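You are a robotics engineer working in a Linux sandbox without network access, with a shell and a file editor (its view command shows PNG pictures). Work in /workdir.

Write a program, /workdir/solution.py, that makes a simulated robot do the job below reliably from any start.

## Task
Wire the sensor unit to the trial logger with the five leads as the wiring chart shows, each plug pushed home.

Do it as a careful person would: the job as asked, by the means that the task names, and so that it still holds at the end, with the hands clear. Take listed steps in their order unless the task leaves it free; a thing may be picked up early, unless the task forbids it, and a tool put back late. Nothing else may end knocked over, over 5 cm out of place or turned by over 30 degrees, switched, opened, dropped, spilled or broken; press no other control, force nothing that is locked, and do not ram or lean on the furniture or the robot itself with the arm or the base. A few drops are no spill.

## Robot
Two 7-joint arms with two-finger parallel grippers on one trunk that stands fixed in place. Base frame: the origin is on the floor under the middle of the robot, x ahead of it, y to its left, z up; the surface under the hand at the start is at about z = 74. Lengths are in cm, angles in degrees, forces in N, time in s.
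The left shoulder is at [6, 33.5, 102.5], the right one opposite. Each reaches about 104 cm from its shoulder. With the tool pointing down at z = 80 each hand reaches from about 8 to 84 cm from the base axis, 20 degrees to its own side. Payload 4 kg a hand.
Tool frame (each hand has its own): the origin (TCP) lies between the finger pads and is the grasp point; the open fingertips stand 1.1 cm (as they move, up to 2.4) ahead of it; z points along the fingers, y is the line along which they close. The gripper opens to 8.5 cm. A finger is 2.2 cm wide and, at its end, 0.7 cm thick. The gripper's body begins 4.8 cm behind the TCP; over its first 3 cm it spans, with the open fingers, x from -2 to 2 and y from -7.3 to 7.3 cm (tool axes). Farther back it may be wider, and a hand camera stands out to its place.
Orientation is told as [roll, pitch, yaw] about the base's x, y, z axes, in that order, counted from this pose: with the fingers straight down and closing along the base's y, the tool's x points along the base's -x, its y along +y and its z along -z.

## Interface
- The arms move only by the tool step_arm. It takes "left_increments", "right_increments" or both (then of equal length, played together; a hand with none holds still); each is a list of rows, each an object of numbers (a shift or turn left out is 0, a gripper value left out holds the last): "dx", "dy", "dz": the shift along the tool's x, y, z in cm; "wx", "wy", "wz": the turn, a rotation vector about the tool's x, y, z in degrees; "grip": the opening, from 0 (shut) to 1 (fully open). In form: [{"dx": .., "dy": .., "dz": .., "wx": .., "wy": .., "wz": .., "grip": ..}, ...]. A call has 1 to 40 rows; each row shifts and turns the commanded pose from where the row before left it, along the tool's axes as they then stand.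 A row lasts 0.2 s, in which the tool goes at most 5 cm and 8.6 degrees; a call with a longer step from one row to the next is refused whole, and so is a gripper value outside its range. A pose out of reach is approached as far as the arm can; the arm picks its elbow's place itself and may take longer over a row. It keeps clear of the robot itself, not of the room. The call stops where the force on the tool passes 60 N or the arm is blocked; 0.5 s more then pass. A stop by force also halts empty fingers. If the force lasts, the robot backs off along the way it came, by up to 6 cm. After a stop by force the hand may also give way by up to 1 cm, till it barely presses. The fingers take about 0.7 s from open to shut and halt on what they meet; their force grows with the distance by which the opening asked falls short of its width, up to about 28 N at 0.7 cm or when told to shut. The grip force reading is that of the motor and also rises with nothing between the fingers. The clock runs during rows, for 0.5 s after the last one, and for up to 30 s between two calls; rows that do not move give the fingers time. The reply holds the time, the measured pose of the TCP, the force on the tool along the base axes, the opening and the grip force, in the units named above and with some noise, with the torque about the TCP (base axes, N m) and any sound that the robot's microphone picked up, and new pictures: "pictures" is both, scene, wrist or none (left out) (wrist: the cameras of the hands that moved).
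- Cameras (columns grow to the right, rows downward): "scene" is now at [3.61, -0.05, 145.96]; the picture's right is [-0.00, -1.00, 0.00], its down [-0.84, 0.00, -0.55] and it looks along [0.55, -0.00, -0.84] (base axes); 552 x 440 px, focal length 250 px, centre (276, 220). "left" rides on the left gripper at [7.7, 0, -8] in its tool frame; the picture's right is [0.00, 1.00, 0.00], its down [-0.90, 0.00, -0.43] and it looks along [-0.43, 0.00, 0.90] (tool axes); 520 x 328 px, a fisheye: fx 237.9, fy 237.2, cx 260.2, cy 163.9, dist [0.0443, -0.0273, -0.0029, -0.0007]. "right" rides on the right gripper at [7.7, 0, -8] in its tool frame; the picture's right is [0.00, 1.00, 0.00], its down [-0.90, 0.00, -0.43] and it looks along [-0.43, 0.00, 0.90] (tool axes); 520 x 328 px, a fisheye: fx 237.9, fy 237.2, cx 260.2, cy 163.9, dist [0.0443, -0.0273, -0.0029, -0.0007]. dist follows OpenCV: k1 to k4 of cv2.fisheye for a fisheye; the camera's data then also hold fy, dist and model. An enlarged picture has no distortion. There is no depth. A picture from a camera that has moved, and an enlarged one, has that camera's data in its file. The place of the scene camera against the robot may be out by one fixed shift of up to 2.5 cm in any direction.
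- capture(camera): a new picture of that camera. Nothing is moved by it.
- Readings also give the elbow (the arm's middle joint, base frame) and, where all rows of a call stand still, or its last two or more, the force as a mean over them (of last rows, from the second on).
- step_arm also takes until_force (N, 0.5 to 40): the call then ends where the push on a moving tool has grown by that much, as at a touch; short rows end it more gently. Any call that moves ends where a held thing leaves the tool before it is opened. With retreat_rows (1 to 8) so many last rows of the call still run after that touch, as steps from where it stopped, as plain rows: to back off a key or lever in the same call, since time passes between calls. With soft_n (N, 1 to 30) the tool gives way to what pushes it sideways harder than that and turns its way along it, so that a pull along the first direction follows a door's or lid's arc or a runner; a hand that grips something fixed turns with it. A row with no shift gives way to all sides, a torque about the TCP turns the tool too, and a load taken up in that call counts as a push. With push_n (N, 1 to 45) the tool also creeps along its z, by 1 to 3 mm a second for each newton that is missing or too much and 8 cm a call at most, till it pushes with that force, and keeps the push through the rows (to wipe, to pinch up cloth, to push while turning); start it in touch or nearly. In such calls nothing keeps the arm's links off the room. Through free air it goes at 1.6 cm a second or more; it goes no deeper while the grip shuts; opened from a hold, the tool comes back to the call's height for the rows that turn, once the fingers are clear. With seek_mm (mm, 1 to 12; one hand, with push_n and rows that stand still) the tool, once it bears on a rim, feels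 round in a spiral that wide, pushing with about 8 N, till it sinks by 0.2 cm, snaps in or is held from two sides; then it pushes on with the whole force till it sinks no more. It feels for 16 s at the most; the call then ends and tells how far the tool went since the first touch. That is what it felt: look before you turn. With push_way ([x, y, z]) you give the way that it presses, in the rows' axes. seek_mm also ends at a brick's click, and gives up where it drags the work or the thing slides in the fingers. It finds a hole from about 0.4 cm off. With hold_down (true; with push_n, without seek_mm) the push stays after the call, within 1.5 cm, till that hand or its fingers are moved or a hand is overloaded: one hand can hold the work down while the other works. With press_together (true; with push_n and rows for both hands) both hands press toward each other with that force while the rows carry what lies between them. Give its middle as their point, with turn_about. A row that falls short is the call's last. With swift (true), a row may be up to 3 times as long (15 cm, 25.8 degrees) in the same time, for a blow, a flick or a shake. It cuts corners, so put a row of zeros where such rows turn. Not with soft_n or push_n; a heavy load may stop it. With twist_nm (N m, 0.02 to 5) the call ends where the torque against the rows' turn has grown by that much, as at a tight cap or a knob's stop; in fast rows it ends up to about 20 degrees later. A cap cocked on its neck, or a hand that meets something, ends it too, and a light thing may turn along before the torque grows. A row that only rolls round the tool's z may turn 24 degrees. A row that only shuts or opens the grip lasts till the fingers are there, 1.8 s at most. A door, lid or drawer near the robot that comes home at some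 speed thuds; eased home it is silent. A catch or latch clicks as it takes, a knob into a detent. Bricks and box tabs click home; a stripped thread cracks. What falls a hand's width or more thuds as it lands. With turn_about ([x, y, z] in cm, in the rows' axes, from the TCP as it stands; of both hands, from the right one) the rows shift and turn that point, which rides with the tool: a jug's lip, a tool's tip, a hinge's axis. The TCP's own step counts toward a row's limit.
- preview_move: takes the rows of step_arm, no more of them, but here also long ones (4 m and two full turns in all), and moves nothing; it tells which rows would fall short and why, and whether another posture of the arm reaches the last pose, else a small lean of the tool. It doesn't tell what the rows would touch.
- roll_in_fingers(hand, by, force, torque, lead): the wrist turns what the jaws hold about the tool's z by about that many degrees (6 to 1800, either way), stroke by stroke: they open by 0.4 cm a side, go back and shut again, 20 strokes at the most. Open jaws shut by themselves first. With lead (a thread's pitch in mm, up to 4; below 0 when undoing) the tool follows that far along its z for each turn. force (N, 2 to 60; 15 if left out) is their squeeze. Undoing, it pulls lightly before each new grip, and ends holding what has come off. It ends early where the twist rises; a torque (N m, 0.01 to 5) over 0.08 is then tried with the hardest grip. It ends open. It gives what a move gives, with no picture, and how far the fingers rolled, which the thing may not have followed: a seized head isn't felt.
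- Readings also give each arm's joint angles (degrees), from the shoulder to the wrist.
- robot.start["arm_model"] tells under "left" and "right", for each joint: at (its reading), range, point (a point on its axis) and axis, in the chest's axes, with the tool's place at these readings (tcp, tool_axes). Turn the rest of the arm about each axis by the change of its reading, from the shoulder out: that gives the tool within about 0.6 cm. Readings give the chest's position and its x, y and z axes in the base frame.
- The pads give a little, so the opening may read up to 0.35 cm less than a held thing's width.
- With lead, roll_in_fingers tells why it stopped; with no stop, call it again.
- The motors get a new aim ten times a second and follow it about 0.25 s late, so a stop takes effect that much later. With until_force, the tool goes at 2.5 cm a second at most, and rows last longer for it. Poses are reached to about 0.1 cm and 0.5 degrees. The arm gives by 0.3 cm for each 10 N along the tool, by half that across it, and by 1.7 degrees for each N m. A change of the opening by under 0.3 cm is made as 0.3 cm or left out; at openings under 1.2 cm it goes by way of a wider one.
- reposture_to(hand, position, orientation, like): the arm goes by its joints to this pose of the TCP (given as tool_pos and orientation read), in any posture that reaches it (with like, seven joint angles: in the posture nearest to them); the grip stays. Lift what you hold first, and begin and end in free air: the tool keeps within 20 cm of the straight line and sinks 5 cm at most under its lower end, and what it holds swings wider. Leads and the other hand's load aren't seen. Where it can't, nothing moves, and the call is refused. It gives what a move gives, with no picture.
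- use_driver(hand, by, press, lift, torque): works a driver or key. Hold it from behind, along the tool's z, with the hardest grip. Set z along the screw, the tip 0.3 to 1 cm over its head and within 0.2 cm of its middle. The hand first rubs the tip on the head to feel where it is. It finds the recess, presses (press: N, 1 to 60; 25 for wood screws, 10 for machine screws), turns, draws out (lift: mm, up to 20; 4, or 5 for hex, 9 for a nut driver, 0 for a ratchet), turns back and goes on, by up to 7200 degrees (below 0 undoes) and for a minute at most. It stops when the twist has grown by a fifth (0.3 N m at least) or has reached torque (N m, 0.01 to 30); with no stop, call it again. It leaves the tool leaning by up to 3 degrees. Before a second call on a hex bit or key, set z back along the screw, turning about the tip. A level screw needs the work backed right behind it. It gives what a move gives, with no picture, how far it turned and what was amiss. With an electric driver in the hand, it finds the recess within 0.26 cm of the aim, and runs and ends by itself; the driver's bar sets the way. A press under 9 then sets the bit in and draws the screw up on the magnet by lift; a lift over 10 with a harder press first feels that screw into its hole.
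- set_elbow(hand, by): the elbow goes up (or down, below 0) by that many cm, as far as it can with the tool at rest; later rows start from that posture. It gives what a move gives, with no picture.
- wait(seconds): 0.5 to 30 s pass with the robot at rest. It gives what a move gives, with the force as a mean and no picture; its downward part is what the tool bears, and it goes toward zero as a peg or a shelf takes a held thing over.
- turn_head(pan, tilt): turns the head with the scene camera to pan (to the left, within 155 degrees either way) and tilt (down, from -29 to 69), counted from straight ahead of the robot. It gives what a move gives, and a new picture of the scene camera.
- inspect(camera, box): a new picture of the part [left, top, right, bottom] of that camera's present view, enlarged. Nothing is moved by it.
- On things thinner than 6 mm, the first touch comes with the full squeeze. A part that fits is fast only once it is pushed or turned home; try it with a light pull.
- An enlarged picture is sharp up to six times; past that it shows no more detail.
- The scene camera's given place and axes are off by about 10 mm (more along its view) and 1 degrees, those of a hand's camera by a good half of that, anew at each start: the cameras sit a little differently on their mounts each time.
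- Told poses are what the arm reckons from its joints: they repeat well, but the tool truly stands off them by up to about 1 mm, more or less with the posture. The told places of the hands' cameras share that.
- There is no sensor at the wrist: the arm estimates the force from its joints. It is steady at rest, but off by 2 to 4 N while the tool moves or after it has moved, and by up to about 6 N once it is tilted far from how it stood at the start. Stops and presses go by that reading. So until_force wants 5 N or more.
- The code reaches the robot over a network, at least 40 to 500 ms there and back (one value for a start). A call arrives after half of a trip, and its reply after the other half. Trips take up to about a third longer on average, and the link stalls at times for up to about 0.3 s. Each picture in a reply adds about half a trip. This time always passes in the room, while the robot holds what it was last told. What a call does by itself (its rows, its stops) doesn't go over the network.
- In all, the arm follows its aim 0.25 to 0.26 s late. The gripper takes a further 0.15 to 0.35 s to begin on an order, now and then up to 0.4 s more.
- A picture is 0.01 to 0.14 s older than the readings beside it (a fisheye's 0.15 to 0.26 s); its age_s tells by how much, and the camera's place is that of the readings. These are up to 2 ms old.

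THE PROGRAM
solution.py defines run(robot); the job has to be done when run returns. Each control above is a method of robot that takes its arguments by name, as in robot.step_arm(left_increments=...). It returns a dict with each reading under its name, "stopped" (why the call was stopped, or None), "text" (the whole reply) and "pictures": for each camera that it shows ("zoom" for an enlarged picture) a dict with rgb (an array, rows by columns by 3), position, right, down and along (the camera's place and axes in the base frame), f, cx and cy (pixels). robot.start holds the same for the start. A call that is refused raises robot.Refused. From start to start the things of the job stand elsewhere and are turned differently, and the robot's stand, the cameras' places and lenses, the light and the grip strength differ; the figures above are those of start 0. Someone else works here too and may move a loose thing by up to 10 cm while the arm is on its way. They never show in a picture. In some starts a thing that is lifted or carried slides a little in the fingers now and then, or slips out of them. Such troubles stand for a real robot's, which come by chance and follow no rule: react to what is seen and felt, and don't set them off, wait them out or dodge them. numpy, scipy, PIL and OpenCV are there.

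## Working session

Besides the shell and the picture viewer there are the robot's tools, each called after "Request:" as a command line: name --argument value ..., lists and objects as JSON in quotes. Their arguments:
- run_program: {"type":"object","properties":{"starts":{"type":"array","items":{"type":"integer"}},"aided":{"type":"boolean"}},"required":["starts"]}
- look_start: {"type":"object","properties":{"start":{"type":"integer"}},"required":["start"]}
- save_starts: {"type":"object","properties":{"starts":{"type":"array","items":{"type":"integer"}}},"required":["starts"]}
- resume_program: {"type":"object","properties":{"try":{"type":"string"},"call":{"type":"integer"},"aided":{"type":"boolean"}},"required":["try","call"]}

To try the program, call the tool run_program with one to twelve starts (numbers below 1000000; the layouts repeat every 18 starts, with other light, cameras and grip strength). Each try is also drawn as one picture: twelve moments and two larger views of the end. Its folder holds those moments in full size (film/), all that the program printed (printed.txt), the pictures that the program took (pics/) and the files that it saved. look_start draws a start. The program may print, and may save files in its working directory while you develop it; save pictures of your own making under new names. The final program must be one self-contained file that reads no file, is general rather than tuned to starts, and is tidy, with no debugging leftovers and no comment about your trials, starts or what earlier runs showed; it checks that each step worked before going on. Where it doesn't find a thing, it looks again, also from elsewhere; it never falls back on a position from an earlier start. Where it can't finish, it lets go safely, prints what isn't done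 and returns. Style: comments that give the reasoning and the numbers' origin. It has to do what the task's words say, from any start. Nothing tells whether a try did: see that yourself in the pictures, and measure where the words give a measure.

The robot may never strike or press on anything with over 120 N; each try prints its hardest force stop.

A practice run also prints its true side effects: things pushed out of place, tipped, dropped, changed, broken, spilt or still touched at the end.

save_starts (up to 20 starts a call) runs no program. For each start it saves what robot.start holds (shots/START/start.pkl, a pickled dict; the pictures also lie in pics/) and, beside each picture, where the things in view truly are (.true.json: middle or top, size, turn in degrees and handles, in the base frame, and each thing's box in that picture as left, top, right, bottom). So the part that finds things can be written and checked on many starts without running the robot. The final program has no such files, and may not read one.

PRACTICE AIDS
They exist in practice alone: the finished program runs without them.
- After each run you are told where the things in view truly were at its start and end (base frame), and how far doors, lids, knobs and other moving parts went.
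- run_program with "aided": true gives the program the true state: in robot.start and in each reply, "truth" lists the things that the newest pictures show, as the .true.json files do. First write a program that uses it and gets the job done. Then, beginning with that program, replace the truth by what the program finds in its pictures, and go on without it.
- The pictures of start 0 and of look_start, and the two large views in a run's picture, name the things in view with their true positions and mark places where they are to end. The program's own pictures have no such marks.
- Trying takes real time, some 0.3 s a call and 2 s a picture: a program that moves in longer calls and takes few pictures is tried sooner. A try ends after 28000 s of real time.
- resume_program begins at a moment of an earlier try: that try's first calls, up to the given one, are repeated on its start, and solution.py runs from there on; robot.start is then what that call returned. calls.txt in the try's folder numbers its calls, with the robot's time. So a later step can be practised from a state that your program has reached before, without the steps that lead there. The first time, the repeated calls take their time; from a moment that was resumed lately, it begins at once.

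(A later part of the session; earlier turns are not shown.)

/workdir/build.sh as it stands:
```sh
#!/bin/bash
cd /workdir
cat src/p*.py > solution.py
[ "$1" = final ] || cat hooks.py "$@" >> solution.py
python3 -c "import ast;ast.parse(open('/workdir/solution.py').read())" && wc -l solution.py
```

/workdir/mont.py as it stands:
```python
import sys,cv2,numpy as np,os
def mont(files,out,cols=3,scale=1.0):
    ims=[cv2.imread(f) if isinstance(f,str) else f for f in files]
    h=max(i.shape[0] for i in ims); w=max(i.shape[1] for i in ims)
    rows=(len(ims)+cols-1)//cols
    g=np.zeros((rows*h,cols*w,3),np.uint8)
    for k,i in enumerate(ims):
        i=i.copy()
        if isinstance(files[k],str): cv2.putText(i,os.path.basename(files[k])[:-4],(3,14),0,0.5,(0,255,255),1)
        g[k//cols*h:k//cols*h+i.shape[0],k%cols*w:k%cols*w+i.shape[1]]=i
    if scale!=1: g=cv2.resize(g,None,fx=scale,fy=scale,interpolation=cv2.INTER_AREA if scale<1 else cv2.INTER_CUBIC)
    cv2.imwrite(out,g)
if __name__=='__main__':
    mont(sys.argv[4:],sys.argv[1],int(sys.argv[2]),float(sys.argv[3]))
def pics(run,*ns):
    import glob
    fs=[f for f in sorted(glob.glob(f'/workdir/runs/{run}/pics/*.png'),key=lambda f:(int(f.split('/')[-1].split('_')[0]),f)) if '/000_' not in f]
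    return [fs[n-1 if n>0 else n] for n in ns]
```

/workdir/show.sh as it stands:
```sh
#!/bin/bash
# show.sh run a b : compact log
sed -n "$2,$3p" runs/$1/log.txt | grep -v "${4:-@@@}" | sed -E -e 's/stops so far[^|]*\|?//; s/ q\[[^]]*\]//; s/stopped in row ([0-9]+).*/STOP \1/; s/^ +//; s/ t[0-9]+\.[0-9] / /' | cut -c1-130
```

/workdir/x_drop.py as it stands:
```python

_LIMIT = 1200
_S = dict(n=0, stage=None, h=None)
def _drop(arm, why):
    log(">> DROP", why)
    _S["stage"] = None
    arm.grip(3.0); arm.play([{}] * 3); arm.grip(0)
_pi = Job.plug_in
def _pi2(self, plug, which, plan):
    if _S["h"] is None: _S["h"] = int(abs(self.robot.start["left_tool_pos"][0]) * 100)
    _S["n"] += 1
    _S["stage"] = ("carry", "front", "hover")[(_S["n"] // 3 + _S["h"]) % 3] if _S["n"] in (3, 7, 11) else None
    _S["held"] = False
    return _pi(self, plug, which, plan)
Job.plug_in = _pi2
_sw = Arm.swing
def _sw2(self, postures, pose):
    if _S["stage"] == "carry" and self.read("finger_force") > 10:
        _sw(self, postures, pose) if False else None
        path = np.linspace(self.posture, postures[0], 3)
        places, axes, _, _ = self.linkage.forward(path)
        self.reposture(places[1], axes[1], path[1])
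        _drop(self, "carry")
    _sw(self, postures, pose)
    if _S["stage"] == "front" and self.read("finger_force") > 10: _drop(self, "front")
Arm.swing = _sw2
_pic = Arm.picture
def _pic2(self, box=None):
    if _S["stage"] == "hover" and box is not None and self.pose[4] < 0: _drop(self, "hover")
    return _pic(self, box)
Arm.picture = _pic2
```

```bash
cd /workdir && ./show.sh 026_start4 1 2000 | awk '/^#27[0-9] /{p=1} /^#35[2-9] /{p=0} p' | grep -v "fit_plug\|follow_box\|solve_s" | cut -c1-120 | head -120; cat pic.py; ls runs/027_start4/pics | head -8
```

```text
#270 step l [50.9,31.02,89.52] o50.2,-70.8 F[0.8,-0.3,1.0] w1.4/31.0 
#271 repo l [48.13,27.99,90.83] o11.3,-22.9 F[2.1,1.5,1.2] w1.4/30.4 
#272 repo l [60.23,29.35,93.36] o-20.9,4.9 F[-1.1,-0.3,-1.4] w1.4/31.3 
>> enter_socket [left <red [-0.26, 0.03, 2.75] az2.3 el48.9> 0 -175.06]
>> sight_box [left 0]
#274 capture left pic74
= refine_box {0, 1, 2, 3, 4}
= sight_box .
#275 step l [67.15,29.87,86.75] o-41.4,5.0 F[-1.0,0.3,1.2] w1.4/30.6 
#277 inspect left pic75
= measure_hold <red [-0.29, 0.05, 2.71] az2.7 el48.6>
= refine_box {0, 1, 2, 3, 4}
#278 step l [67.29,29.92,85.85] o-41.5,5.1 F[0.4,1.8,0.7] w1.4/30.8 
#279 step l [67.18,29.99,83.89] o-41.3,4.7 F[0.4,2.3,4.2] w1.36/31.0 
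= enter_socket 1.38
>> push [left 1.62 -175.06]
#280 step l [67.19,30.02,81.59] o-42.8,4.7 F[-0.4,3.2,20.0] w1.36/30.5 heard: snap
#281 step l [67.2,30.03,81.61] o-41.6,5.1 F[4.1,3.6,4.9] w1.36/31.0 
#282 step l [67.19,30.03,81.6] o-41.7,5.2 F[-1.0,2.3,0.6] w2.28/0.1 
#283 step l [63.59,29.67,84.97] o-40.9,4.7 F[0.7,2.1,0.3] w2.28/0.1 
= push True
>> see_home [left red 0 -175.06 True]
#285 inspect left pic76
= measure_rise -0.02
>> leave_socket [left <red [-0.26, 0.03, 2.75] az2.3 el48.9> 0 [-175.06 7 20]]
#286 step l [60.22,29.31,93.32] o-21.3,5.0 F[0.8,0.6,0.3] w2.28/0.2 
>> rest [left]
#287 repo l [41.99,54.01,102.01] o27.8,-65.0 F[1.9,-1.4,2.6] w2.28/0.1 
>> look []
#288 inspect scene pic77
#289 inspect scene pic78
#290 inspect scene pic79
= sight_lead L(0 red {1:<red [49.32, 1.07, 74.71] az-145.0 el0.0>} None)
= sight_lead L(294 blue {0:<blue [59.14, 36.89, 74.71] az90.0 el0.0> 1:<blue [59.09, -10.98, 74.71] az-90.0 el0.0>} None
= sight_lead L(288 green {0:<green [55.52, 32.97, 74.71] az85.0 el0.0> 1:<green [49.97, -14.11, 74.71] az-95.0 el0.0>} N
= options red laying_anew1:30 plugging1:125 crowd [0.84]
>> try_laying_anew [L(0 red {1:<red [49.32, 1.07, 74.71] az-145.0 el0.0>} None) 1]
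= clear_places [<red [47.55, 6.56, 74.71] az-132.4 el0.0> <red [44.55, 8.06, 74.71] az-138.0 el0.0> <red [49.05, 9.56, 7
>> shift [<red [49.32, 1.07, 74.71] az-145.0 el0.0> <red [47.55, 6.56, 74.71] az-132.4 el0.0> [18.45 left <red [0.0, 0.0
>> take [left [11,48,-51,79,-142,-71,81] <red [0.0, 0.0, 2.05] az180.0 el0.0> <red [49.32, 1.07, 74.71] az-145.0 el0.0>]
#291 repo l [49.29,1.09,89.73] o0.0,-145.2 F[0.0,-0.5,-1.3] w2.28/0.0 
#292 step l [49.34,1.03,83.78] o0.0,-144.6 F[-0.1,0.3,-1.2] w5.47/0.0 
#294 capture left pic80
= sight_plug <red [48.91, 0.94, 74.68] az-151.0 el-0.0>
#295 step l [49.34,1.02,83.79] o0.0,-144.6 F[0.0,0.3,-1.1] w2.16/0.0 
#296 step l [48.87,0.97,81.71] o-0.2,-151.3 F[0.3,-0.2,0.6] w2.16/0.1 
#297 step l [48.96,0.92,76.74] o0.2,-150.7 F[0.1,-0.1,2.0] w2.16/0.0 
#298 step l [48.95,0.92,76.75] o0.2,-150.7 F[0.3,-0.3,1.1] w1.4/31.3 
= take [48.91,0.94,76.73,29.05,0.0]
#299 step l [47.63,6.55,78.73] o-0.1,-132.5 F[0.9,1.3,0.2] w1.36/30.9 
#300 step l [47.62,6.55,76.77] o-0.1,-132.5 F[-0.8,0.5,-0.3] w1.36/31.1 
= try_laying_anew True
#301 step l [47.62,6.57,76.79] o-0.1,-132.5 F[-0.8,0.5,-0.2] w2.55/0.1 
>> rest [left]
#302 step l [47.57,6.55,88.07] o-0.1,-132.5 F[0.5,-0.8,-0.3] w2.55/0.1 
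#303 repo l [42.08,53.91,101.94] o27.8,-65.1 F[0.6,-1.7,1.4] w2.55/0.2 
>> look []
#304 inspect scene pic81
#305 inspect scene pic82
#306 inspect scene pic83
= sight_lead L(0 red {1:<red [47.74, 6.69, 74.71] az-135.0 el0.0>} None)
= sight_lead L(294 blue {0:<blue [59.14, 36.97, 74.71] az90.0 el0.0> 1:<blue [59.09, -10.98, 74.71] az-90.0 el0.0>} None
= sight_lead L(288 green {0:<green [55.52, 32.97, 74.71] az85.0 el0.0> 1:<green [49.77, -14.43, 74.71] az-95.0 el0.0>} N
= options red laying_anew1:38 plugging1:5 crowd [0.00]
>> plug_in [<red [47.74, 6.69, 74.71] az-135.0 el0.0> 1 [94.44 left <red [-0.16, 0.0, 2.62] az0.0 el50.0> [-9,61,-38,68,
>> take [left [-9,61,-38,68,-11,83,120]v <red [-0.16, 0.0, 2.62] az0.0 el50.0> <red [47.74, 6.69, 74.71] az-135.0 el0.0>
#307 repo l [57.31,39.16,89.62] o39.4,165.8 F[0.2,0.7,-0.1] w2.55/0.1 
#308 repo l [54.8,34.93,89.12] o41.2,153.1 F[-1.4,1.4,-0.7] w2.55/0.0 
#309 repo l [49.11,7.98,89.49] o49.9,44.8 F[-0.2,-3.1,-2.8] w2.55/0.1 
#310 step l [51.19,10.17,83.45] o50.1,45.4 F[0.0,-1.3,-1.8] w5.57/0.0 
#312 capture left pic84
= sight_plug <red [47.31, 6.57, 74.68] az-138.2 el-0.0>
#313 step l [51.19,10.16,83.46] o50.1,45.4 F[0.1,-1.3,-1.8] w2.76/0.0 
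#314 step l [48.68,7.9,81.53] o50.0,41.8 F[-0.1,-1.1,-0.6] w2.76/0.0 
#315 step l [48.71,7.81,76.49] o50.0,41.8 F[-0.4,-0.9,0.1] w2.76/0.0 
#316 step l [48.72,7.8,76.48] o50.0,41.8 F[-0.5,-0.9,0.1] w1.4/30.6 
= take [48.73,7.85,76.48,-138.18,50.0]
#317 step l [48.74,7.91,80.51] o50.0,41.8 F[1.1,-1.0,-2.6] w1.4/30.7 
#319 inspect left pic85
= measure_hold <red [-0.21, 0.07, 2.58] az0.5 el51.5>
#320 step l [48.75,7.84,89.56] o49.9,41.9 F[0.9,-1.3,-3.3] w1.4/30.0 
#321 repo l [58.24,10.56,89.97] o20.0,30.5 F[-1.0,-1.0,-1.7] w1.4/31.6 
#322 repo l [61.18,1.66,93.28] o-18.4,-2.1 F[0.3,0.8,1.6] w1.4/31.1 
>> enter_socket [left <red [-0.21, 0.07, 2.58] az0.5 el51.5> 1 -182.20]
>> sight_box [left 1]
#324 capture left pic86
= refine_box {0, 2, 3, 4}
= sight_box .
#325 step l [68.26,1.4,86.71] o-38.7,-2.3 F[-1.4,1.4,-0.5] w1.4/30.9 
>> DROP hover
#326 step l [68.27,1.38,86.74] o-38.8,-2.3 F[-0.6,1.1,-1.7] w2.97/0.1 
#327 step l [68.27,1.38,86.74] o-38.8,-2.3 F[-0.6,1.1,-1.6] w2.97/0.0 
#328 step l [68.27,1.38,86.74] o-38.8,-2.3 F[-0.6,1.0,-1.6] w0.0/25.4 
#330 inspect left pic87
!! measure_hold the red plug is not in the fingers
!! enter_socket the red plug is not in the fingers
>> leave_socket [left <red [-0.21, 0.07, 2.58] az0.5 el51.5> 1 [-182.20 7 20]]
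#331 step l [61.23,1.68,93.23] o-18.7,-2.4 F[-0.1,1.5,-0.1] w0.0/25.0 
!! plug_in the red plug is not in the fingers
#332 step l [61.25,1.69,93.24] o-18.7,-2.4 F[-0.4,0.8,0.0] w1.2/0.0 
>> rest [left]
#333 repo l [53.37,30.91,90.56] o24.7,106.6 F[0.1,0.6,-0.8] w1.2/0.1 
#334 repo l [52.31,60.32,101.87] o40.1,-94.1 F[-0.3,0.1,2.5] w1.2/0.1 
#335 repo l [41.98,53.97,101.95] o28.1,-65.0 F[0.6,0.9,1.7] w1.2/0.0 
>> look []
#336 inspect scene pic88
#337 inspect scene pic89
#338 inspect scene pic90
= sight_lead L(0 red {} None)
= sight_lead L(94 blue {0:<blue [59.35, 36.88, 74.71] az90.0 el0.0> 1:<blue [59.1, -11.0, 74.71] az-90.0 el0.0>} None)
= sight_lead L(88 green {0:<green [55.52, 32.95, 74.71] az85.0 el0.0> 1:<green [49.77, -14.45, 74.71] az-95.0 el0.0>} No
= options red searching:0 unplugging0:10 crowd []
>> try_searching [L(0 red {} None)]
>> look_closer []
#339 step l [42.0,53.99,101.95] o28.1,-65.1 F[0.4,1.3,1.6] w8.51/0.0 
#340 repo l [60.68,33.25,110.16] o24.8,-130.2 F[-0.2,1.7,0.8] w8.51/0.1 
#342 capture left pic91
>> rest [left]
#343 repo l [41.96,54.02,101.96] o28.1,-65.0 F[0.6,-0.7,1.4] w8.51/0.0 
#344 step r [42.01,-53.99,102.0] o27.8,64.8 F[1.7,-0.8,0.0] w8.51/0.0 
# python3 pic.py run out cols scale n1 n2 ...   (n = pic number in log.txt; negative from the end)
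import sys,glob
from mont import mont
fs=[f for f in sorted(glob.glob(f'/workdir/runs/{sys.argv[1]}/pics/*.png'),key=lambda f:(int(f.split('/')[-1].split('_')[0]),f)) if '/000_' not in f]
mont([fs[int(n)-1 if int(n)>0 else int(n)] for n in sys.argv[5:]],sys.argv[2],int(sys.argv[3]),float(sys.argv[4]))
382_scene.json
382_scene.png
383_zoom.json
383_zoom.png
384_zoom.json
384_zoom.png
385_zoom.json
385_zoom.png
```

```bash
cd /workdir && python3 pic.py 027_start4 v/a.png 2 1 2 3 6 7 && sed -n 1,40p runs/027_start4/log.txt | cut -c1-170; sed -n 275,290p runs/027_start4/calls.txt
```

```text
   #1 turn_head  pic1
>> look []
   #2 inspect scene pic2
   #3 inspect scene pic3
   #4 inspect scene pic4
  = follow_box [<box [69.84, 22.25, 78.83] -85.1> 0.80]
  = follow_box [<box [69.83, -2.55, 78.81] -92.4> 0.76]
  = sight_lead L(0 red {1:<red [54.62, -4.49, 74.7] az165.0 el0.0>} None)
  = sight_lead L(294 blue {0:<blue [59.34, 36.86, 74.7] az90.0 el0.0> 1:<blue [59.1, -11.01, 74.7] az-90.0 el0.0>} None)
  = sight_lead L(288 green {0:<green [55.72, 33.89, 74.7] az90.0 el0.0> 1:<green [49.97, -13.14, 74.7] az-90.0 el0.0>} None)
  = options red laying_out0:180 laying_anew1:30 crowd [0.00]
>> try_laying_anew [L(0 red {1:<red [54.62, -4.49, 74.7] az165.0 el0.0>} None) 1]
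  = clear_places [<red [53.55, 2.06, 74.7] az-119.0 el0.0> <red [55.05, 0.56, 74.7] az-91.4 el0.0> <red [46.05, 6.56, 74.7] az-134.3 el0.0> <red [47.55, 9.56, 74.7] az-13
>> shift [<red [54.62, -4.49, 74.7] az165.0 el0.0> <red [53.55, 2.06, 74.7] az-119.0 el0.0> [28.14 left <red [0.0, 0.0, 2.05] az180.0 el0.0> [17,59,-55,58,-135,-82,133]] 
>> take [left [17,59,-55,58,-135,-82,133] <red [0.0, 0.0, 2.05] az180.0 el0.0> <red [54.62, -4.49, 74.7] az165.0 el0.0>]
   #5 repo t667.3 l [54.59,-4.51,89.73] o0.0,164.8 F[-1.8,-0.2,-0.8] w1.2/0.0 q[17,59,-57,58,-133,-82,132] 
   #6 step t668.9 l [54.61,-4.48,83.75] o0.0,165.4 F[1.2,0.6,-1.8] w5.47/0.0 q[16,63,-55,63,-131,-76,130] 
   #8 capture left pic5
  = fit_plug [<red [54.32, -4.43, 74.67] az162.0 el-1.3> 0.92]
  = sight_plug <red [54.32, -4.43, 74.67] az162.0 el-0.0>
   #9 step t672.1 l [54.61,-4.49,83.76] o0.0,165.4 F[1.1,0.5,-1.8] w2.21/0.0 q[16,63,-55,63,-131,-76,130] 
   #10 step t673.1 l [54.36,-4.46,81.75] o0.1,161.7 F[-0.6,0.4,0.7] w2.21/0.1 q[16,64,-54,65,-130,-73,132] 
   #11 step t675.9 l [54.24,-4.37,76.65] o0.0,162.3 F[-0.7,-0.2,0.8] w2.21/0.2 q[16,68,-53,67,-128,-68,130] 
   #12 step t677.3 l [54.28,-4.34,76.69] o0.0,162.3 F[-0.3,-0.1,0.6] w1.36/30.6 q[16,68,-53,67,-128,-68,130] 
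  = take [54.32,-4.43,76.72,342.05,0.0]
   #13 step t683.2 l [53.58,2.04,78.69] o-0.5,-119.4 F[1.0,-0.5,-1.6] w1.36/31.0 q[13,57,-39,78,-142,-58,60] 
   #14 step t684.7 l [53.53,2.05,76.79] o-0.5,-118.9 F[-0.3,-1.0,1.4] w1.36/30.3 q[14,58,-37,79,-142,-56,60] 
  = try_laying_anew True
   #15 step t686.1 l [53.54,2.05,76.82] o-0.5,-118.9 F[-0.3,-1.0,1.6] w2.55/0.2 q[14,58,-37,79,-142,-56,60] 
>> rest [left]
   #16 step t687.4 l [53.59,1.99,88.07] o-0.5,-118.9 F[0.9,0.2,-0.2] w2.55/0.0 q[12,50,-42,73,-148,-69,64] 
   #17 repo t691.1 l [41.94,53.97,102.02] o27.9,-65.1 F[2.0,-1.9,-0.6] w2.55/0.0 q[-44,27,-49,93,-136,-87,50] 
>> look []
   #18 inspect scene pic6
   #19 inspect scene pic7
   #20 inspect scene pic8
  = follow_box [<box [69.84, 22.26, 78.83] -85.1> 0.80]
  = follow_box [<box [69.83, -2.55, 78.81] -92.3> 0.74]
  = sight_lead L(0 red {1:<red [51.1, 27.26, 74.7] az135.0 el0.0>} None)
  = sight_lead L(294 blue {0:<blue [59.34, 36.86, 74.7] az90.0 el0.0> 1:<blue [59.1, -11.08, 74.7] az-90.0 el0.0>} None)
275 543.9 s step_arm
276 544.9 s step_arm
277 545.2 s inspect
278 546.8 s step_arm
279 549.1 s step_arm
280 550.5 s step_arm
281 551.5 s step_arm
282 552.9 s step_arm
283 554.5 s step_arm
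284 555.5 s step_arm
285 555.7 s inspect
286 558.6 s step_arm
287 564.6 s reposture_to
288 564.9 s inspect
289 565.3 s inspect
290 565.7 s inspect
```

View /workdir/v/a.png

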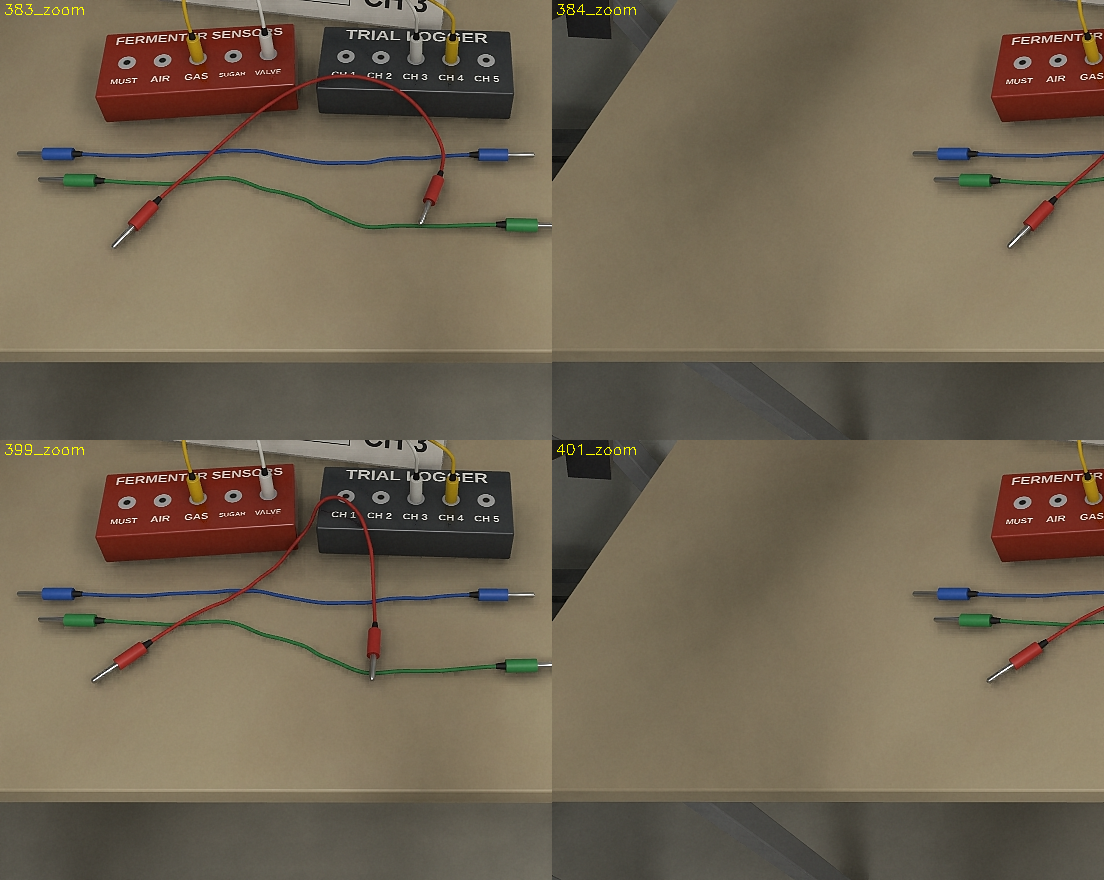

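```bash
cd /workdir && ./build.sh x_drop.py
```

```text
1954 solution.py
```

Request:
run_program --starts '[2,4,11,13,7,9]' --aided true

```text
start 2: the program ran to its end; ended at 1610 s after 839 calls; force stops 0; side effects: none; picture: runs/028_start2/film.png
truly, at the start (base frame, cm): red lead middle [40.8, 10.3, 74.3]; red plug middle [40.0, 35.1, 74.7], turned -179.0 degrees; red plug middle [41.6, -14.6, 74.7], turned 2.0 degrees; blue lead middle [53.5, 11.5, 74.3]; blue plug middle [55.0, 36.4, 74.7], turned 176.0 degrees; blue plug middle [52.1, -13.3, 74.7], turned -3.0 degrees; yellow lead middle [31.5, 9.5, 74.3]; yellow plug middle [30.5, 34.4, 74.7], turned -178.0 degrees; yellow plug middle [32.4, -15.4, 74.7], turned 3.0 degrees; green lead middle [48.3, -1.5, 74.3]; green plug middle [44.9, 23.2, 74.7], turned -173.0 degrees; green plug middle [51.7, -26.1, 74.7], turned 8.0 degrees; white lead middle [35.6, -4.8, 74.3]; white plug middle [34.5, 20.0, 74.7], turned -178.0 degrees; white plug middle [36.8, -29.7, 74.7], turned 3.0 degrees; trial logger middle [64.4, -6.8, 76.4], turned -81.0 degrees
truly, at the end (base frame, cm): red lead middle [61.7, 10.7, 83.1]; red plug middle [60.1, 26.2, 79.4], turned 60.0 degrees; red plug middle [64.6, -5.2, 79.4], turned -174.0 degrees; blue lead middle [63.1, 7.7, 84.7]; blue plug middle [59.9, 22.2, 79.4], turned -8.0 degrees; blue plug middle [63.7, -1.3, 79.4], turned 150.0 degrees; yellow lead middle [67.7, 2.6, 85.1]; yellow plug middle [59.8, 18.2, 79.4], turned -11.0 degrees; yellow plug middle [66.3, -13.0, 79.4], turned -129.0 degrees; green lead middle [63.9, 0.7, 83.5]; green plug middle [67.1, -16.9, 79.4], turned -1.0 degrees; green plug middle [59.6, 14.2,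 79.4], turned -155.0 degrees; white lead middle [68.5, 4.5, 87.4]; white plug middle [65.4, -9.1, 79.4], turned 14.0 degrees; white plug middle [59.5, 10.2, 79.4], turned -164.0 degrees
Setback: the white plug is not in the fingers.
Setback: the green plug is not in the fingers.
Setback: the green plug does not come out.
Setback: the green plug does not come out.
Setback: the green plug does not come out.
Setback: the blue plug is not in the fingers.
Setback: the white plug is no longer there.

start 4: the program ran to its end; ended at 2447 s after 1203 calls; force stops 0; side effects: none; picture: runs/028_start4/film.png
truly, at the start (base frame, cm): red lead middle [47.8, -1.4, 74.4]; red plug middle [52.8, 22.9, 74.7], turned 168.0 degrees; red plug middle [44.3, -25.9, 74.7], turned -8.0 degrees; blue lead middle [59.3, 12.9, 74.3]; blue plug middle [59.3, 37.8, 74.7], turned 179.0 degrees; blue plug middle [59.3, -12.0, 74.7], turned 0.0 degrees; yellow lead middle [40.7, 7.3, 74.3]; yellow plug middle [41.5, 32.1, 74.7], turned 178.0 degrees; yellow plug middle [39.9, -17.6, 74.7], turned -1.0 degrees; green lead middle [53.3, 9.3, 74.3]; green plug middle [55.6, 33.8, 74.7], turned -6.0 degrees; green plug middle [49.8, -15.2, 74.7], turned 175.0 degrees; white lead middle [50.1, 1.6, 74.4]; white plug middle [45.7, 26.1, 74.7], turned -173.0 degrees; white plug middle [56.1, -22.5, 74.7], turned 20.0 degrees; sensor unit middle [69.9, 22.3, 76.4], turned -85.0 degrees
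truly, at the end (base frame, cm): red lead middle [75.1, 19.0, 79.2]; red plug middle [69.2, 30.3, 79.4], turned 0.0 degrees; blue lead middle [75.0, 13.3, 86.7]; blue plug middle [69.5, 26.3, 79.4], turned 41.0 degrees; blue plug middle [70.4, 5.5, 79.4], turned 45.0 degrees; yellow lead middle [80.2, 17.5, 83.1]; yellow plug middle [69.9, 22.3, 79.8], turned -43.0 degrees; green lead middle [74.2, 5.4, 88.6]; green plug middle [70.3, 18.3, 79.4], turned 175.0 degrees; green plug middle [70.2, -10.5, 79.4], turned 28.0 degrees; white lead middle [76.9, 8.8, 88.3]; white plug middle [70.6, 14.3, 79.4], turned 17.0 degrees; white plug middle [70.3, -2.5, 79.4], turned -170.0 degrees; sensor unit middle [69.9, 22.3, 76.4], turned -85.0 degrees; trial logger middle [70.3, -2.5, 76.4], turned -91.0 degrees; wiring chart middle [91.6, 13.2, 87.3], turned -99.0 degrees
Setback: the fingers came down on something.
Setback: the fingers came down on something.
Setback: the yellow plug does not come out.
Setback: the yellow plug is not in the fingers.
Setback: the yellow plug is not in the fingers.
Setback: the yellow plug is not in the fingers.
Setback: the yellow plug is not in the fingers.
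Setback: the red plug is not in the fingers.
Setback: the red plug does not come out.
Setback: the red plug is not in the fingers.
Setback: the fingers came down on something.
Setback: the red plug is not in the fingers.
Setback: the red plug is not in the fingers.
Setback: the red plug is not in the fingers.
Setback: the red plug is not in the fingers.
Setback: the red plug is not in the fingers.
Setback: the fingers came down on something.
Setback: the red plug is not in the fingers.
Setback: the red plug is not in the fingers.
Setback: the red plug is not in the fingers.
Setback: the red plug is not in the fingers.
Setback: the fingers came down on something.
Setback: the red plug is not in the fingers.
Setback: the red plug is not in the fingers.
Setback: the red plug is not in the fingers.
Setback: the red plug is not in the fingers.
Setback: the red plug is not in the fingers.
Setback: the green plug is not in the fingers.
Setback: the blue lead could not be laid out anew.
Setback: the blue plug is not in the fingers.
Not done: the yellow lead is not home in the sensor unit.
^^^^^^^^^^^^^^^^^^^^^^^^^
  File "solution.py", line 1872, in call
    if s.n > _LIMIT: raise RuntimeError('call limit')
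                     ^^^^^^^^^^^^^^^^^^^^^^^^^^^^^^^^
RuntimeError: call limit

start 11: the program ran to its end; ended at 2519 s after 1178 calls; force stops 0; side effects: none; picture: runs/028_start11/film.png
truly, at the start (base frame, cm): red lead middle [42.1, -5.2, 74.3]; red plug middle [36.1, 18.6, 74.7], turned -167.0 degrees; red plug middle [41.4, -29.6, 74.7], turned -14.0 degrees; blue lead middle [47.0, 9.8, 74.3]; blue plug middle [46.5, 34.7, 74.7], turned -179.0 degrees; blue plug middle [47.6, -15.1, 74.7], turned 2.0 degrees; yellow lead middle [30.8, 8.3, 74.3]; yellow plug middle [35.6, 32.2, 74.7], turned 177.0 degrees; yellow plug middle [25.3, -15.5, 74.7], turned -4.0 degrees; green lead middle [41.1, 3.5, 74.4]; green plug middle [39.8, 26.7, 74.7], turned 26.0 degrees; green plug middle [38.1, -20.6, 74.7], turned -176.0 degrees; white lead middle [29.7, 6.7, 74.4]; white plug middle [30.6, 31.0, 74.7], turned 158.0 degrees; white plug middle [29.4, -17.9, 74.7], turned -13.0 degrees; trial logger middle [56.5, -6.8, 76.4], turned -85.0 degrees
truly, at the end (base frame, cm): red lead middle [51.8, 7.8, 83.1]; red plug middle [56.0, -1.4, 79.4], turned -22.0 degrees; red plug middle [48.0, 18.2, 75.7], turned 40.0 degrees; blue lead middle [50.5, 15.2, 82.0]; blue plug middle [55.8, 21.5, 79.4], turned 39.0 degrees; blue plug middle [55.7, 2.6, 79.4], turned 177.0 degrees; yellow lead middle [61.9, 3.5, 87.7]; yellow plug middle [55.2, 17.6, 79.4], turned 15.0 degrees; yellow plug middle [56.5, -9.4, 79.4], turned 135.0 degrees; green lead middle [59.8, 3.2, 85.3]; green plug middle [54.6, 13.6, 79.4], turned 70.0 degrees; green plug middle [56.8, -13.4, 79.4], turned 29.0 degrees; white lead middle [63.2, 2.2, 85.4]; white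 plug middle [54.0, 9.7, 79.4], turned -17.0 degrees; white plug middle [56.3, -5.4, 79.4], turned -174.0 degrees
Setback: the yellow plug is not in the fingers.
Setback: the green plug is not in the fingers.
Setback: the red plug is not in the fingers.
Setback: the red plug does not come out.
Setback: the red plug is not in the fingers.
Setback: the red plug is not in the fingers.
Setback: the red plug is not in the fingers.
Setback: the red plug is not in the fingers.
Setback: the red plug is not in the fingers.
Setback: the red plug is not in the fingers.
Setback: the red plug is not in the fingers.
Setback: the red plug is not in the fingers.
Setback: the red plug is not in the fingers.
Setback: the red plug is not in the fingers.
Setback: the red plug is not in the fingers.
Setback: the red plug is not in the fingers.
Setback: the red plug is not in the fingers.
Setback: the red plug is not in the fingers.
Setback: the red plug is not in its socket.
Setback: the fingers came down on something.
Not done: the red lead is not in the sensor unit.

start 13: the program ran to its end; ended at 1048 s after 565 calls; force stops 0; side effects: lg green lead a on the floor; lg green lead b on the floor; picture: runs/028_start13/film.png
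truly, at the start (base frame, cm): red lead middle [47.1, 0.1, 74.3]; red plug middle [45.1, 24.9, 74.7], turned -176.0 degrees; red plug middle [49.1, -24.7, 74.7], turned 5.0 degrees; blue lead middle [56.2, 9.2, 74.3]; blue plug middle [55.7, 34.2, 74.7], turned 1.0 degrees; blue plug middle [55.8, -15.7, 74.7], turned 178.0 degrees; yellow lead middle [35.0, 16.5, 74.3]; yellow plug middle [34.6, 41.4, 74.7], turned -180.0 degrees; yellow plug middle [35.5, -8.3, 74.7], turned 1.0 degrees; green lead middle [54.6, 0.2, 74.3]; green plug middle [49.9, 24.6, 74.7], turned -169.0 degrees; green plug middle [59.5, -24.2, 74.7], turned 12.0 degrees; white lead middle [40.4, 16.7, 74.3]; white plug middle [40.5, 41.5, 74.7], turned 179.0 degrees; white plug middle [40.3, -8.2, 74.7], turned 0.0 degrees; sensor unit middle [65.8, 22.6, 76.4], turned -84.0 degrees
truly, at the end (base frame, cm): red lead middle [66.4, 18.0, 85.3]; red plug middle [65.0, 30.6, 79.4], turned 65.0 degrees; red plug middle [65.0, 1.5, 79.4], turned -177.0 degrees; blue lead middle [66.7, 18.4, 83.5]; blue plug middle [65.4, 26.6, 79.4], turned -11.0 degrees; blue plug middle [65.0, 5.5, 79.4], turned -151.0 degrees; yellow lead middle [70.5, 7.5, 88.3]; yellow plug middle [65.9, 22.6, 79.4], turned -2.0 degrees; yellow plug middle [65.0, -6.5, 79.4], turned -162.0 degrees; green lead middle [36.8, -19.8, 0.5]; white lead middle [72.9, 4.9, 88.1]; white plug middle [66.7, 14.7, 79.4], turned 33.0 degrees; white plug middle [65.0, -2.5, 79.4], turned 136.0 degrees
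Setback: the white plug is not in the fingers.
Setback: the red plug is not in the fingers.
Setback: the green plug is not in the fingers.
Setback: the green lead could not be laid out anew.
Not done: the green lead is not in the sensor unit.
Not done: the green lead is not in the trial logger.

start 7: the program ran to its end; ended at 1360 s after 671 calls; force stops 0; side effects: none; picture: runs/028_start7/film.png
truly, at the start (base frame, cm): red lead middle [36.2, 3.3, 74.3]; red plug middle [35.2, 28.2, 74.7], turned -178.0 degrees; red plug middle [37.1, -21.6, 74.7], turned 3.0 degrees; blue lead middle [48.5, 14.7, 74.3]; blue plug middle [48.5, 39.6, 74.8], turned 15.0 degrees; blue plug middle [48.1, -10.2, 74.7], turned 179.0 degrees; yellow lead middle [25.7, 12.2, 74.3]; yellow plug middle [24.8, 37.1, 74.7], turned -178.0 degrees; yellow plug middle [26.7, -12.6, 74.7], turned 3.0 degrees; green lead middle [45.7, 1.5, 74.3]; green plug middle [41.9, 26.1, 74.7], turned -172.0 degrees; green plug middle [49.6, -23.1, 74.7], turned 9.0 degrees; white lead middle [31.6, 4.0, 74.3]; white plug middle [30.3, 28.9, 74.7], turned -177.0 degrees; white plug middle [32.9, -20.8, 74.7], turned 4.0 degrees; sensor unit middle [54.6, 22.1, 76.4], turned -83.0 degrees
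truly, at the end (base frame, cm): red lead middle [60.6, 17.1, 87.8]; red plug middle [53.6, 30.1, 79.4], turned 16.0 degrees; red plug middle [57.4, 1.1, 79.4], turned -180.0 degrees; blue lead middle [58.5, 20.3, 89.1]; blue plug middle [57.0, 5.1, 79.4], turned 12.0 degrees; blue plug middle [54.1, 26.1, 79.4], turned -125.0 degrees; yellow lead middle [62.1, 8.1, 86.8]; yellow plug middle [54.6, 22.2, 79.4], turned 17.0 degrees; yellow plug middle [58.1, -6.9, 79.4], turned -165.0 degrees; green lead middle [61.8, 3.9, 88.2]; green plug middle [55.1, 18.2, 79.4], turned 12.0 degrees; green plug middle [58.4, -10.9, 79.4], turned 141.0 degrees; white lead middle [63.3, 9.2, 87.3]; white plug middle [55.6, 14.2, 79.4], turned 50.0 degrees; white plug middle [57.7, -2.9, 79.4], turned 174.0 degrees; sensor unit middle [54.6, 22.2, 76.4], turned -83.0 degrees
Setback: the white plug is not in the fingers.
Setback: the fingers came down on something.
Setback: the red plug is not in the fingers.
Setback: the blue plug is not in the fingers.
Setback: the blue lead could not be laid out anew.
Setback: the blue lead could not be laid out anew.

start 9: the program ran to its end; ended at 1368 s after 765 calls; force stops 0; side effects: none; picture: runs/028_start9/film.png
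truly, at the start (base frame, cm): red lead middle [45.7, -0.6, 74.3]; red plug middle [38.9, 22.9, 74.7], turned 22.0 degrees; red plug middle [46.2, -25.3, 74.7], turned 176.0 degrees; blue lead middle [50.6, 10.9, 74.3]; blue plug middle [51.9, 35.8, 74.7], turned 177.0 degrees; blue plug middle [49.4, -14.0, 74.7], turned -2.0 degrees; yellow lead middle [32.4, 19.6, 74.4]; yellow plug middle [40.2, 42.8, 74.7], turned -16.0 degrees; yellow plug middle [31.2, -3.9, 74.7], turned -166.0 degrees; green lead middle [44.0, 11.5, 74.4]; green plug middle [44.9, 36.1, 74.7], turned 2.0 degrees; green plug middle [43.3, -13.2, 74.7], turned 179.0 degrees; white lead middle [35.0, 14.5, 74.3]; white plug middle [34.7, 39.3, 74.7], turned -10.0 degrees; white plug middle [35.7, -10.4, 74.7], turned 180.0 degrees; sensor unit middle [60.6, 21.3, 76.4], turned -91.0 degrees
truly, at the end (base frame, cm): red lead middle [62.6, 15.1, 85.1]; red plug middle [60.8, 27.4, 79.4], turned 66.0 degrees; red plug middle [60.3, -0.4, 79.4], turned 176.0 degrees; blue lead middle [62.5, 17.1, 84.4]; blue plug middle [60.8, 23.4, 79.4], turned 43.0 degrees; blue plug middle [61.0, 3.6, 79.4], turned 164.0 degrees; yellow lead middle [64.6, 4.2, 89.0]; yellow plug middle [60.8, 19.4, 79.4], turned 8.0 degrees; yellow plug middle [58.9, -8.2, 79.4], turned 124.0 degrees; green lead middle [60.4, 0.2, 82.6]; green plug middle [60.8, 15.4, 79.4], turned 10.0 degrees; green plug middle [58.2, -12.2, 79.4], turned 127.0 degrees; white lead middle [58.2, -1.2, 81.7]; white plug middle [59.6, -4.3, 79.4], turned -73.0 degrees; white plug middle [60.8, 11.4, 79.4], turned -153.0 degrees
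Setback: the white plug is not in the fingers.
Setback: the white plug is not in the fingers.
Setback: the white plug is not in the fingers.
Setback: the white plug does not come out.
Setback: the white plug does not come out.
Setback: the red plug is not in the fingers.
```

```bash
cd /workdir && python3 summ.py 028 | cut -c1-2200
```

```text
028_start11 t=2507 white0R50c128@72 white1L50c102@155 yellow0L60c112@261 heard: thud@284 [enter_socket the yellow plug is not in the fingers@290] SHIFT-yellow@309 SHIFT-yellow@342 yellow0L60c96@375 yellow1L50c100@450 green0R40c117@555 green1L40c117@635 heard: thud@674 [enter_socket the green plug is not in the fingers@684] LOOK_CLOSER@710 UNPLUG@748 heard: pop@772 LAY_OUT@780 REF@784 REF@788 REF@792 SHIFT-green@823 green1R50c125@855 green0L50c140@927 red1R50c78@1021 red0R50c120@1096 [measure_hold the red plug is not in the fingers@1155] [plug_in the red plug is not in the fingers@1161] UNPLUG@1188 heard: pop@1215 [unplug the red plug does not come out@1223] UNPLUG@1243 [unplug the red plug is not in the fingers@1267] UNPLUG@1284 [unplug the red plug is not in the fingers@1308] UNPLUG@1325 [unplug the red plug is not in the fingers@1349] UNPLUG@1366 [unplug the red plug is not in the fingers@1390] SHIFT-blue@1408 SHIFT-blue@1439 blue1R40c93@1468 UNPLUG@1545 [unplug the red plug is not in the fingers@1569] UNPLUG@1589 [unplug the red plug is not in the fingers@1613] UNPLUG@1633 [unplug the red plug is not in the fingers@1657] UNPLUG@1677 [unplug the red plug is not in the fingers@1701] UNPLUG@1718 [unplug the red plug is not in the fingers@1742] blue0L60c109@1758 SHIFT-red@1853 UNPLUG@1895 [unplug the red plug is not in the fingers@1919] UNPLUG@1938 [unplug the red plug is not in the fingers@1962] UNPLUG@1981 [unplug the red plug is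 not in the fingers@2005] UNPLUG@2021 [unplug the red plug is not in the fingers@2045] UNPLUG@2061 [unplug the red plug is not in the fingers@2085] r0.38 REVISIT@2122 [see_home the red plug is not in its socket@2141] [revisit the red plug is not in its socket@2145] LOOK_CLOSER@2161 LAY_OUT@2205 LOOK_CLOSER@2238 SHIFT-red@2275 SHIFT-red@2328 LOOK_CLOSER@2362 LAY_OUT@2408 SHIFT-red@2442 [take the fingers came down on something@2465] LOOK_CLOSER@2487 SHIFT-red@2521 LOOK_CLOSER@2574 SHIFT-red@2605 LOOK_CLOSER@2649 SHIFT-red@2680 LAY_OUT@2743 SHIFT-red@2775 SHIFT-red@2823 SHIFT-red@2871 SHIFT-red@2919 red1R50c80@2965 

028_start13 t=1045 yellow0L60c85@72 SHIFT-yellow@150 yellow1L50c91@195 white0L50c67@299 heard: thud@322 [enter_socket the white plug is not in the fingers@328] white0L50c60@344 white1L50c101@419 red1R50c71@515 red0R50c136@591 [enter_socket the red plug is not in the fingers@640] LOOK_CLOSER@666 SHIFT-red@702 red0L40c115@753 SHIFT-blue@850 SHIFT-blue@881 blue1L50c92@910 blue0L50c75@987 SHIFT-green@1080 green0L50c79@1108 [measure_hold the green plug is not in the fingers@1149] [plug_in the green plug is not in the fingers@1154] LOOK_CLOSER@1169 LAY_OUT@1213 [lay_out the green lead could not be laid out anew@1220] heard: thud, thud@1226 LOOK_CLOSER@1236 LOOK_CLOSER@1257 LOOK_CLOSER@1278 LOOK_CLOSER@1299 r0.21 r0.17 

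028_start2 t=1608 yellow0L60c86@73 SHIFT-yellow@151 yellow1L40c112@198 white1R50c67@302 heard: thud@327 [enter_socket the white plug is not in the fingers@334] red1R50c84@352 nosnap r0.34 RAKE@410 red0R50c115@453 SHIFT-green@558 green1R50c72@588 SHIFT-green@664 SHIFT-green@709 green0R40c113@752 [measure_hold the green plug is not in the fingers@807] [plug_in the green plug is not in the fingers@813] LOOK_CLOSER@835 UNPLUG@870 [unplug the green plug does not come out@904] LOOK_CLOSER@921 SHIFT-white@960 TIP_BOX@978 UNPLUG@1037 [unplug the green plug does not come out@1063] UNPLUG@1079 [unplug the green plug does not come out@1105] UNPLUG@1121 heard: pop@1138 LAY_OUT@1144 REF@1149 REF@1150 green0R50c112@1179 nosnap r0.38 RAKE@1238 green1R40c127@1284 SHIFT-blue@1378 SHIFT-blue@1409 blue0L60c92@1438 blue1L50c91@1511 heard: thud@1547 [enter_socket the blue plug is not in the fingers@1558] blue1L50c101@1578 LOOK_CLOSER@1682 SHIFT-white@1716 [sight_plug the white plug is no longer there@1723] LAY_OUT@1760 LOOK_CLOSER@1788 LOOK_CLOSER@1815 LAY_OUT@1859 REF@1866 REF@1867 REF@1871 REF@1872 white1R50c86@1896 white0R50c96@1968 

028_start4 t=2442 yellow1R50c76@75 SHIFT-yellow@153 [take the fingers came down on something@168] SHIFT-yellow@190 [take the fingers came down on something@205] UNPLUG@226 heard: pop@245 [unplug the yellow plug does not come out@252] UNPLUG@270 [unplug the yellow plug is not in the fingers@292] UNPLUG@310 [unplug the yellow plug is not in the fingers@332] UNPLUG@350 [unplug the yellow plug is not in the fingers@372] UNPLUG@390 [unplug the yellow plug is not in the fingers@412] red1R50c71@429 SHIFT-red@507 red0L50c105@550 heard: thud@585 [enter_socket the red plug is not in the fingers@595] LOOK_CLOSER@617 UNPLUG@657 heard: pop@684 [unplug the red plug does not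 come out@694] LOOK_CLOSER@716 UNPLUG@756 [unplug the red plug is not in the fingers@787] LOOK_CLOSER@809 SHIFT-yellow@847 yellow0L40c145@879 nosnap r0.32 RAKE@937 nosnap r0.34 RAKE@965 nosnap r0.35 RAKE@993 nosnap r0.38 RAKE@1021 nosnap r0.35 RAKE@1047 nosnap r0.35 SHIFT-red@1094 [take the fingers came down on something@1109] UNPLUG@1132 [unplug the red plug is not in the fingers@1156] UNPLUG@1178 [unplug the red plug is not in the fingers@1202] UNPLUG@1221 [unplug the red plug is not in the fingers@1245] UNPLUG@1264 [unplug the red plug is not in the fingers@1288] UNPLUG@1307 [unplug the red plug is not in the fingers@1331] white1R50c69@1349 SHIFT-red@1426 [take the fingers came down on something@1441] UNPLUG@1464 [unplug the red plug is not in the fingers@1488] UNPLUG@1510 [unplug the red plug is not in the fingers@1534] UNPLUG@1553 [unplug the red plug is not in the fingers@1577] UNPLUG@1596 [unplug the red plug is not in the fingers@1620] white0L40c106@1638 SHIFT-red@1733 [take the fingers came down on something@1748] UNPLUG@1770 [unplug the red plug is not in the fingers@1794] UNPLUG@1815 [unplug the red plug is not in the fingers@1839] UNPLUG@1857 [unplug the red plug is not in the fingers@1881] UNPLUG@1899 [unplug the red plug is not in the fingers@1923] UNPLUG@1941 [unplug the red plug is not in the fingers@1965] green0L50c66@1982 [measure_hold the green plug is not in the fingers@2023] [plug_in the green plug is not in the fingers@2028] LOOK_CLOSER@2049 LAY_OUT@2093 [lay_out the blue lead could no

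028_start7 t=1357 yellow0R60c122@73 SHIFT-yellow@157 yellow1L50c91@204 white1R50c74@306 [enter_socket the white plug is not in the fingers@335] SHIFT-white@354 [take the fingers came down on something@365] white1R50c69@383 SHIFT-white@462 white0R50c104@508 red1R50c75@611 red0R50c121@687 [enter_socket the red plug is not in the fingers@735] red0L50c145@758 SHIFT-green@852 green0R50c110@881 green1L40c106@960 SHIFT-blue@1063 SHIFT-blue@1093 blue0R50c132@1122 [measure_hold the blue plug is not in the fingers@1166] [plug_in the blue plug is not in the fingers@1171] LOOK_CLOSER@1190 LAY_OUT@1236 [lay_out the blue lead could not be laid out anew@1245] LOOK_CLOSER@1269 LAY_OUT@1325 [lay_out the blue lead could not be laid out anew@1333] LAY_OUT@1370 REF@1377 REF@1378 REF@1385 REF@1386 blue1R50c80@1414 blue0R50c137@1488 

028_start9 t=1366 yellow0R60c131@73 yellow1L50c97@157 white0R60c122@261 heard: thud@288 [enter_socket the white plug is not in the fingers@295] green0L60c77@317 SHIFT-green@394 SHIFT-green@438 SHIFT-green@486 green1L50c98@528 SHIFT-white@633 [take the white plug is not in the fingers@648] SHIFT-white@670 SHIFT-white@717 white0R40c116@755 white1L50c101@835 [measure_hold the white plug is not in the fingers@890] [plug_in the white plug is not in the fingers@896] LOOK_CLOSER@918 UNPLUG@953 [unplug the white plug does not come out@987] LOOK_CLOSER@1004 UNPLUG@1039 [unplug the white plug does not come out@1073] LOOK_CLOSER@1090 UNPLUG@1125 heard: pop@1146 LAY_OUT@1154 white1R50c79@1181 SHIFT-white@1259 white0L50c87@1300 red1R50c76@1394 red0L40c142@1469 [enter_socket the red plug is not in the fingers@1510] SHIFT-red@1528 red0L40c145@1568 SHIFT-blue@1658 SHIFT-blue@1688 blue1L50c100@1716 nosnap r0.28 RAKE@1776 blue0R40c140@1820 r0.20 r0.16 r0.16 
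```

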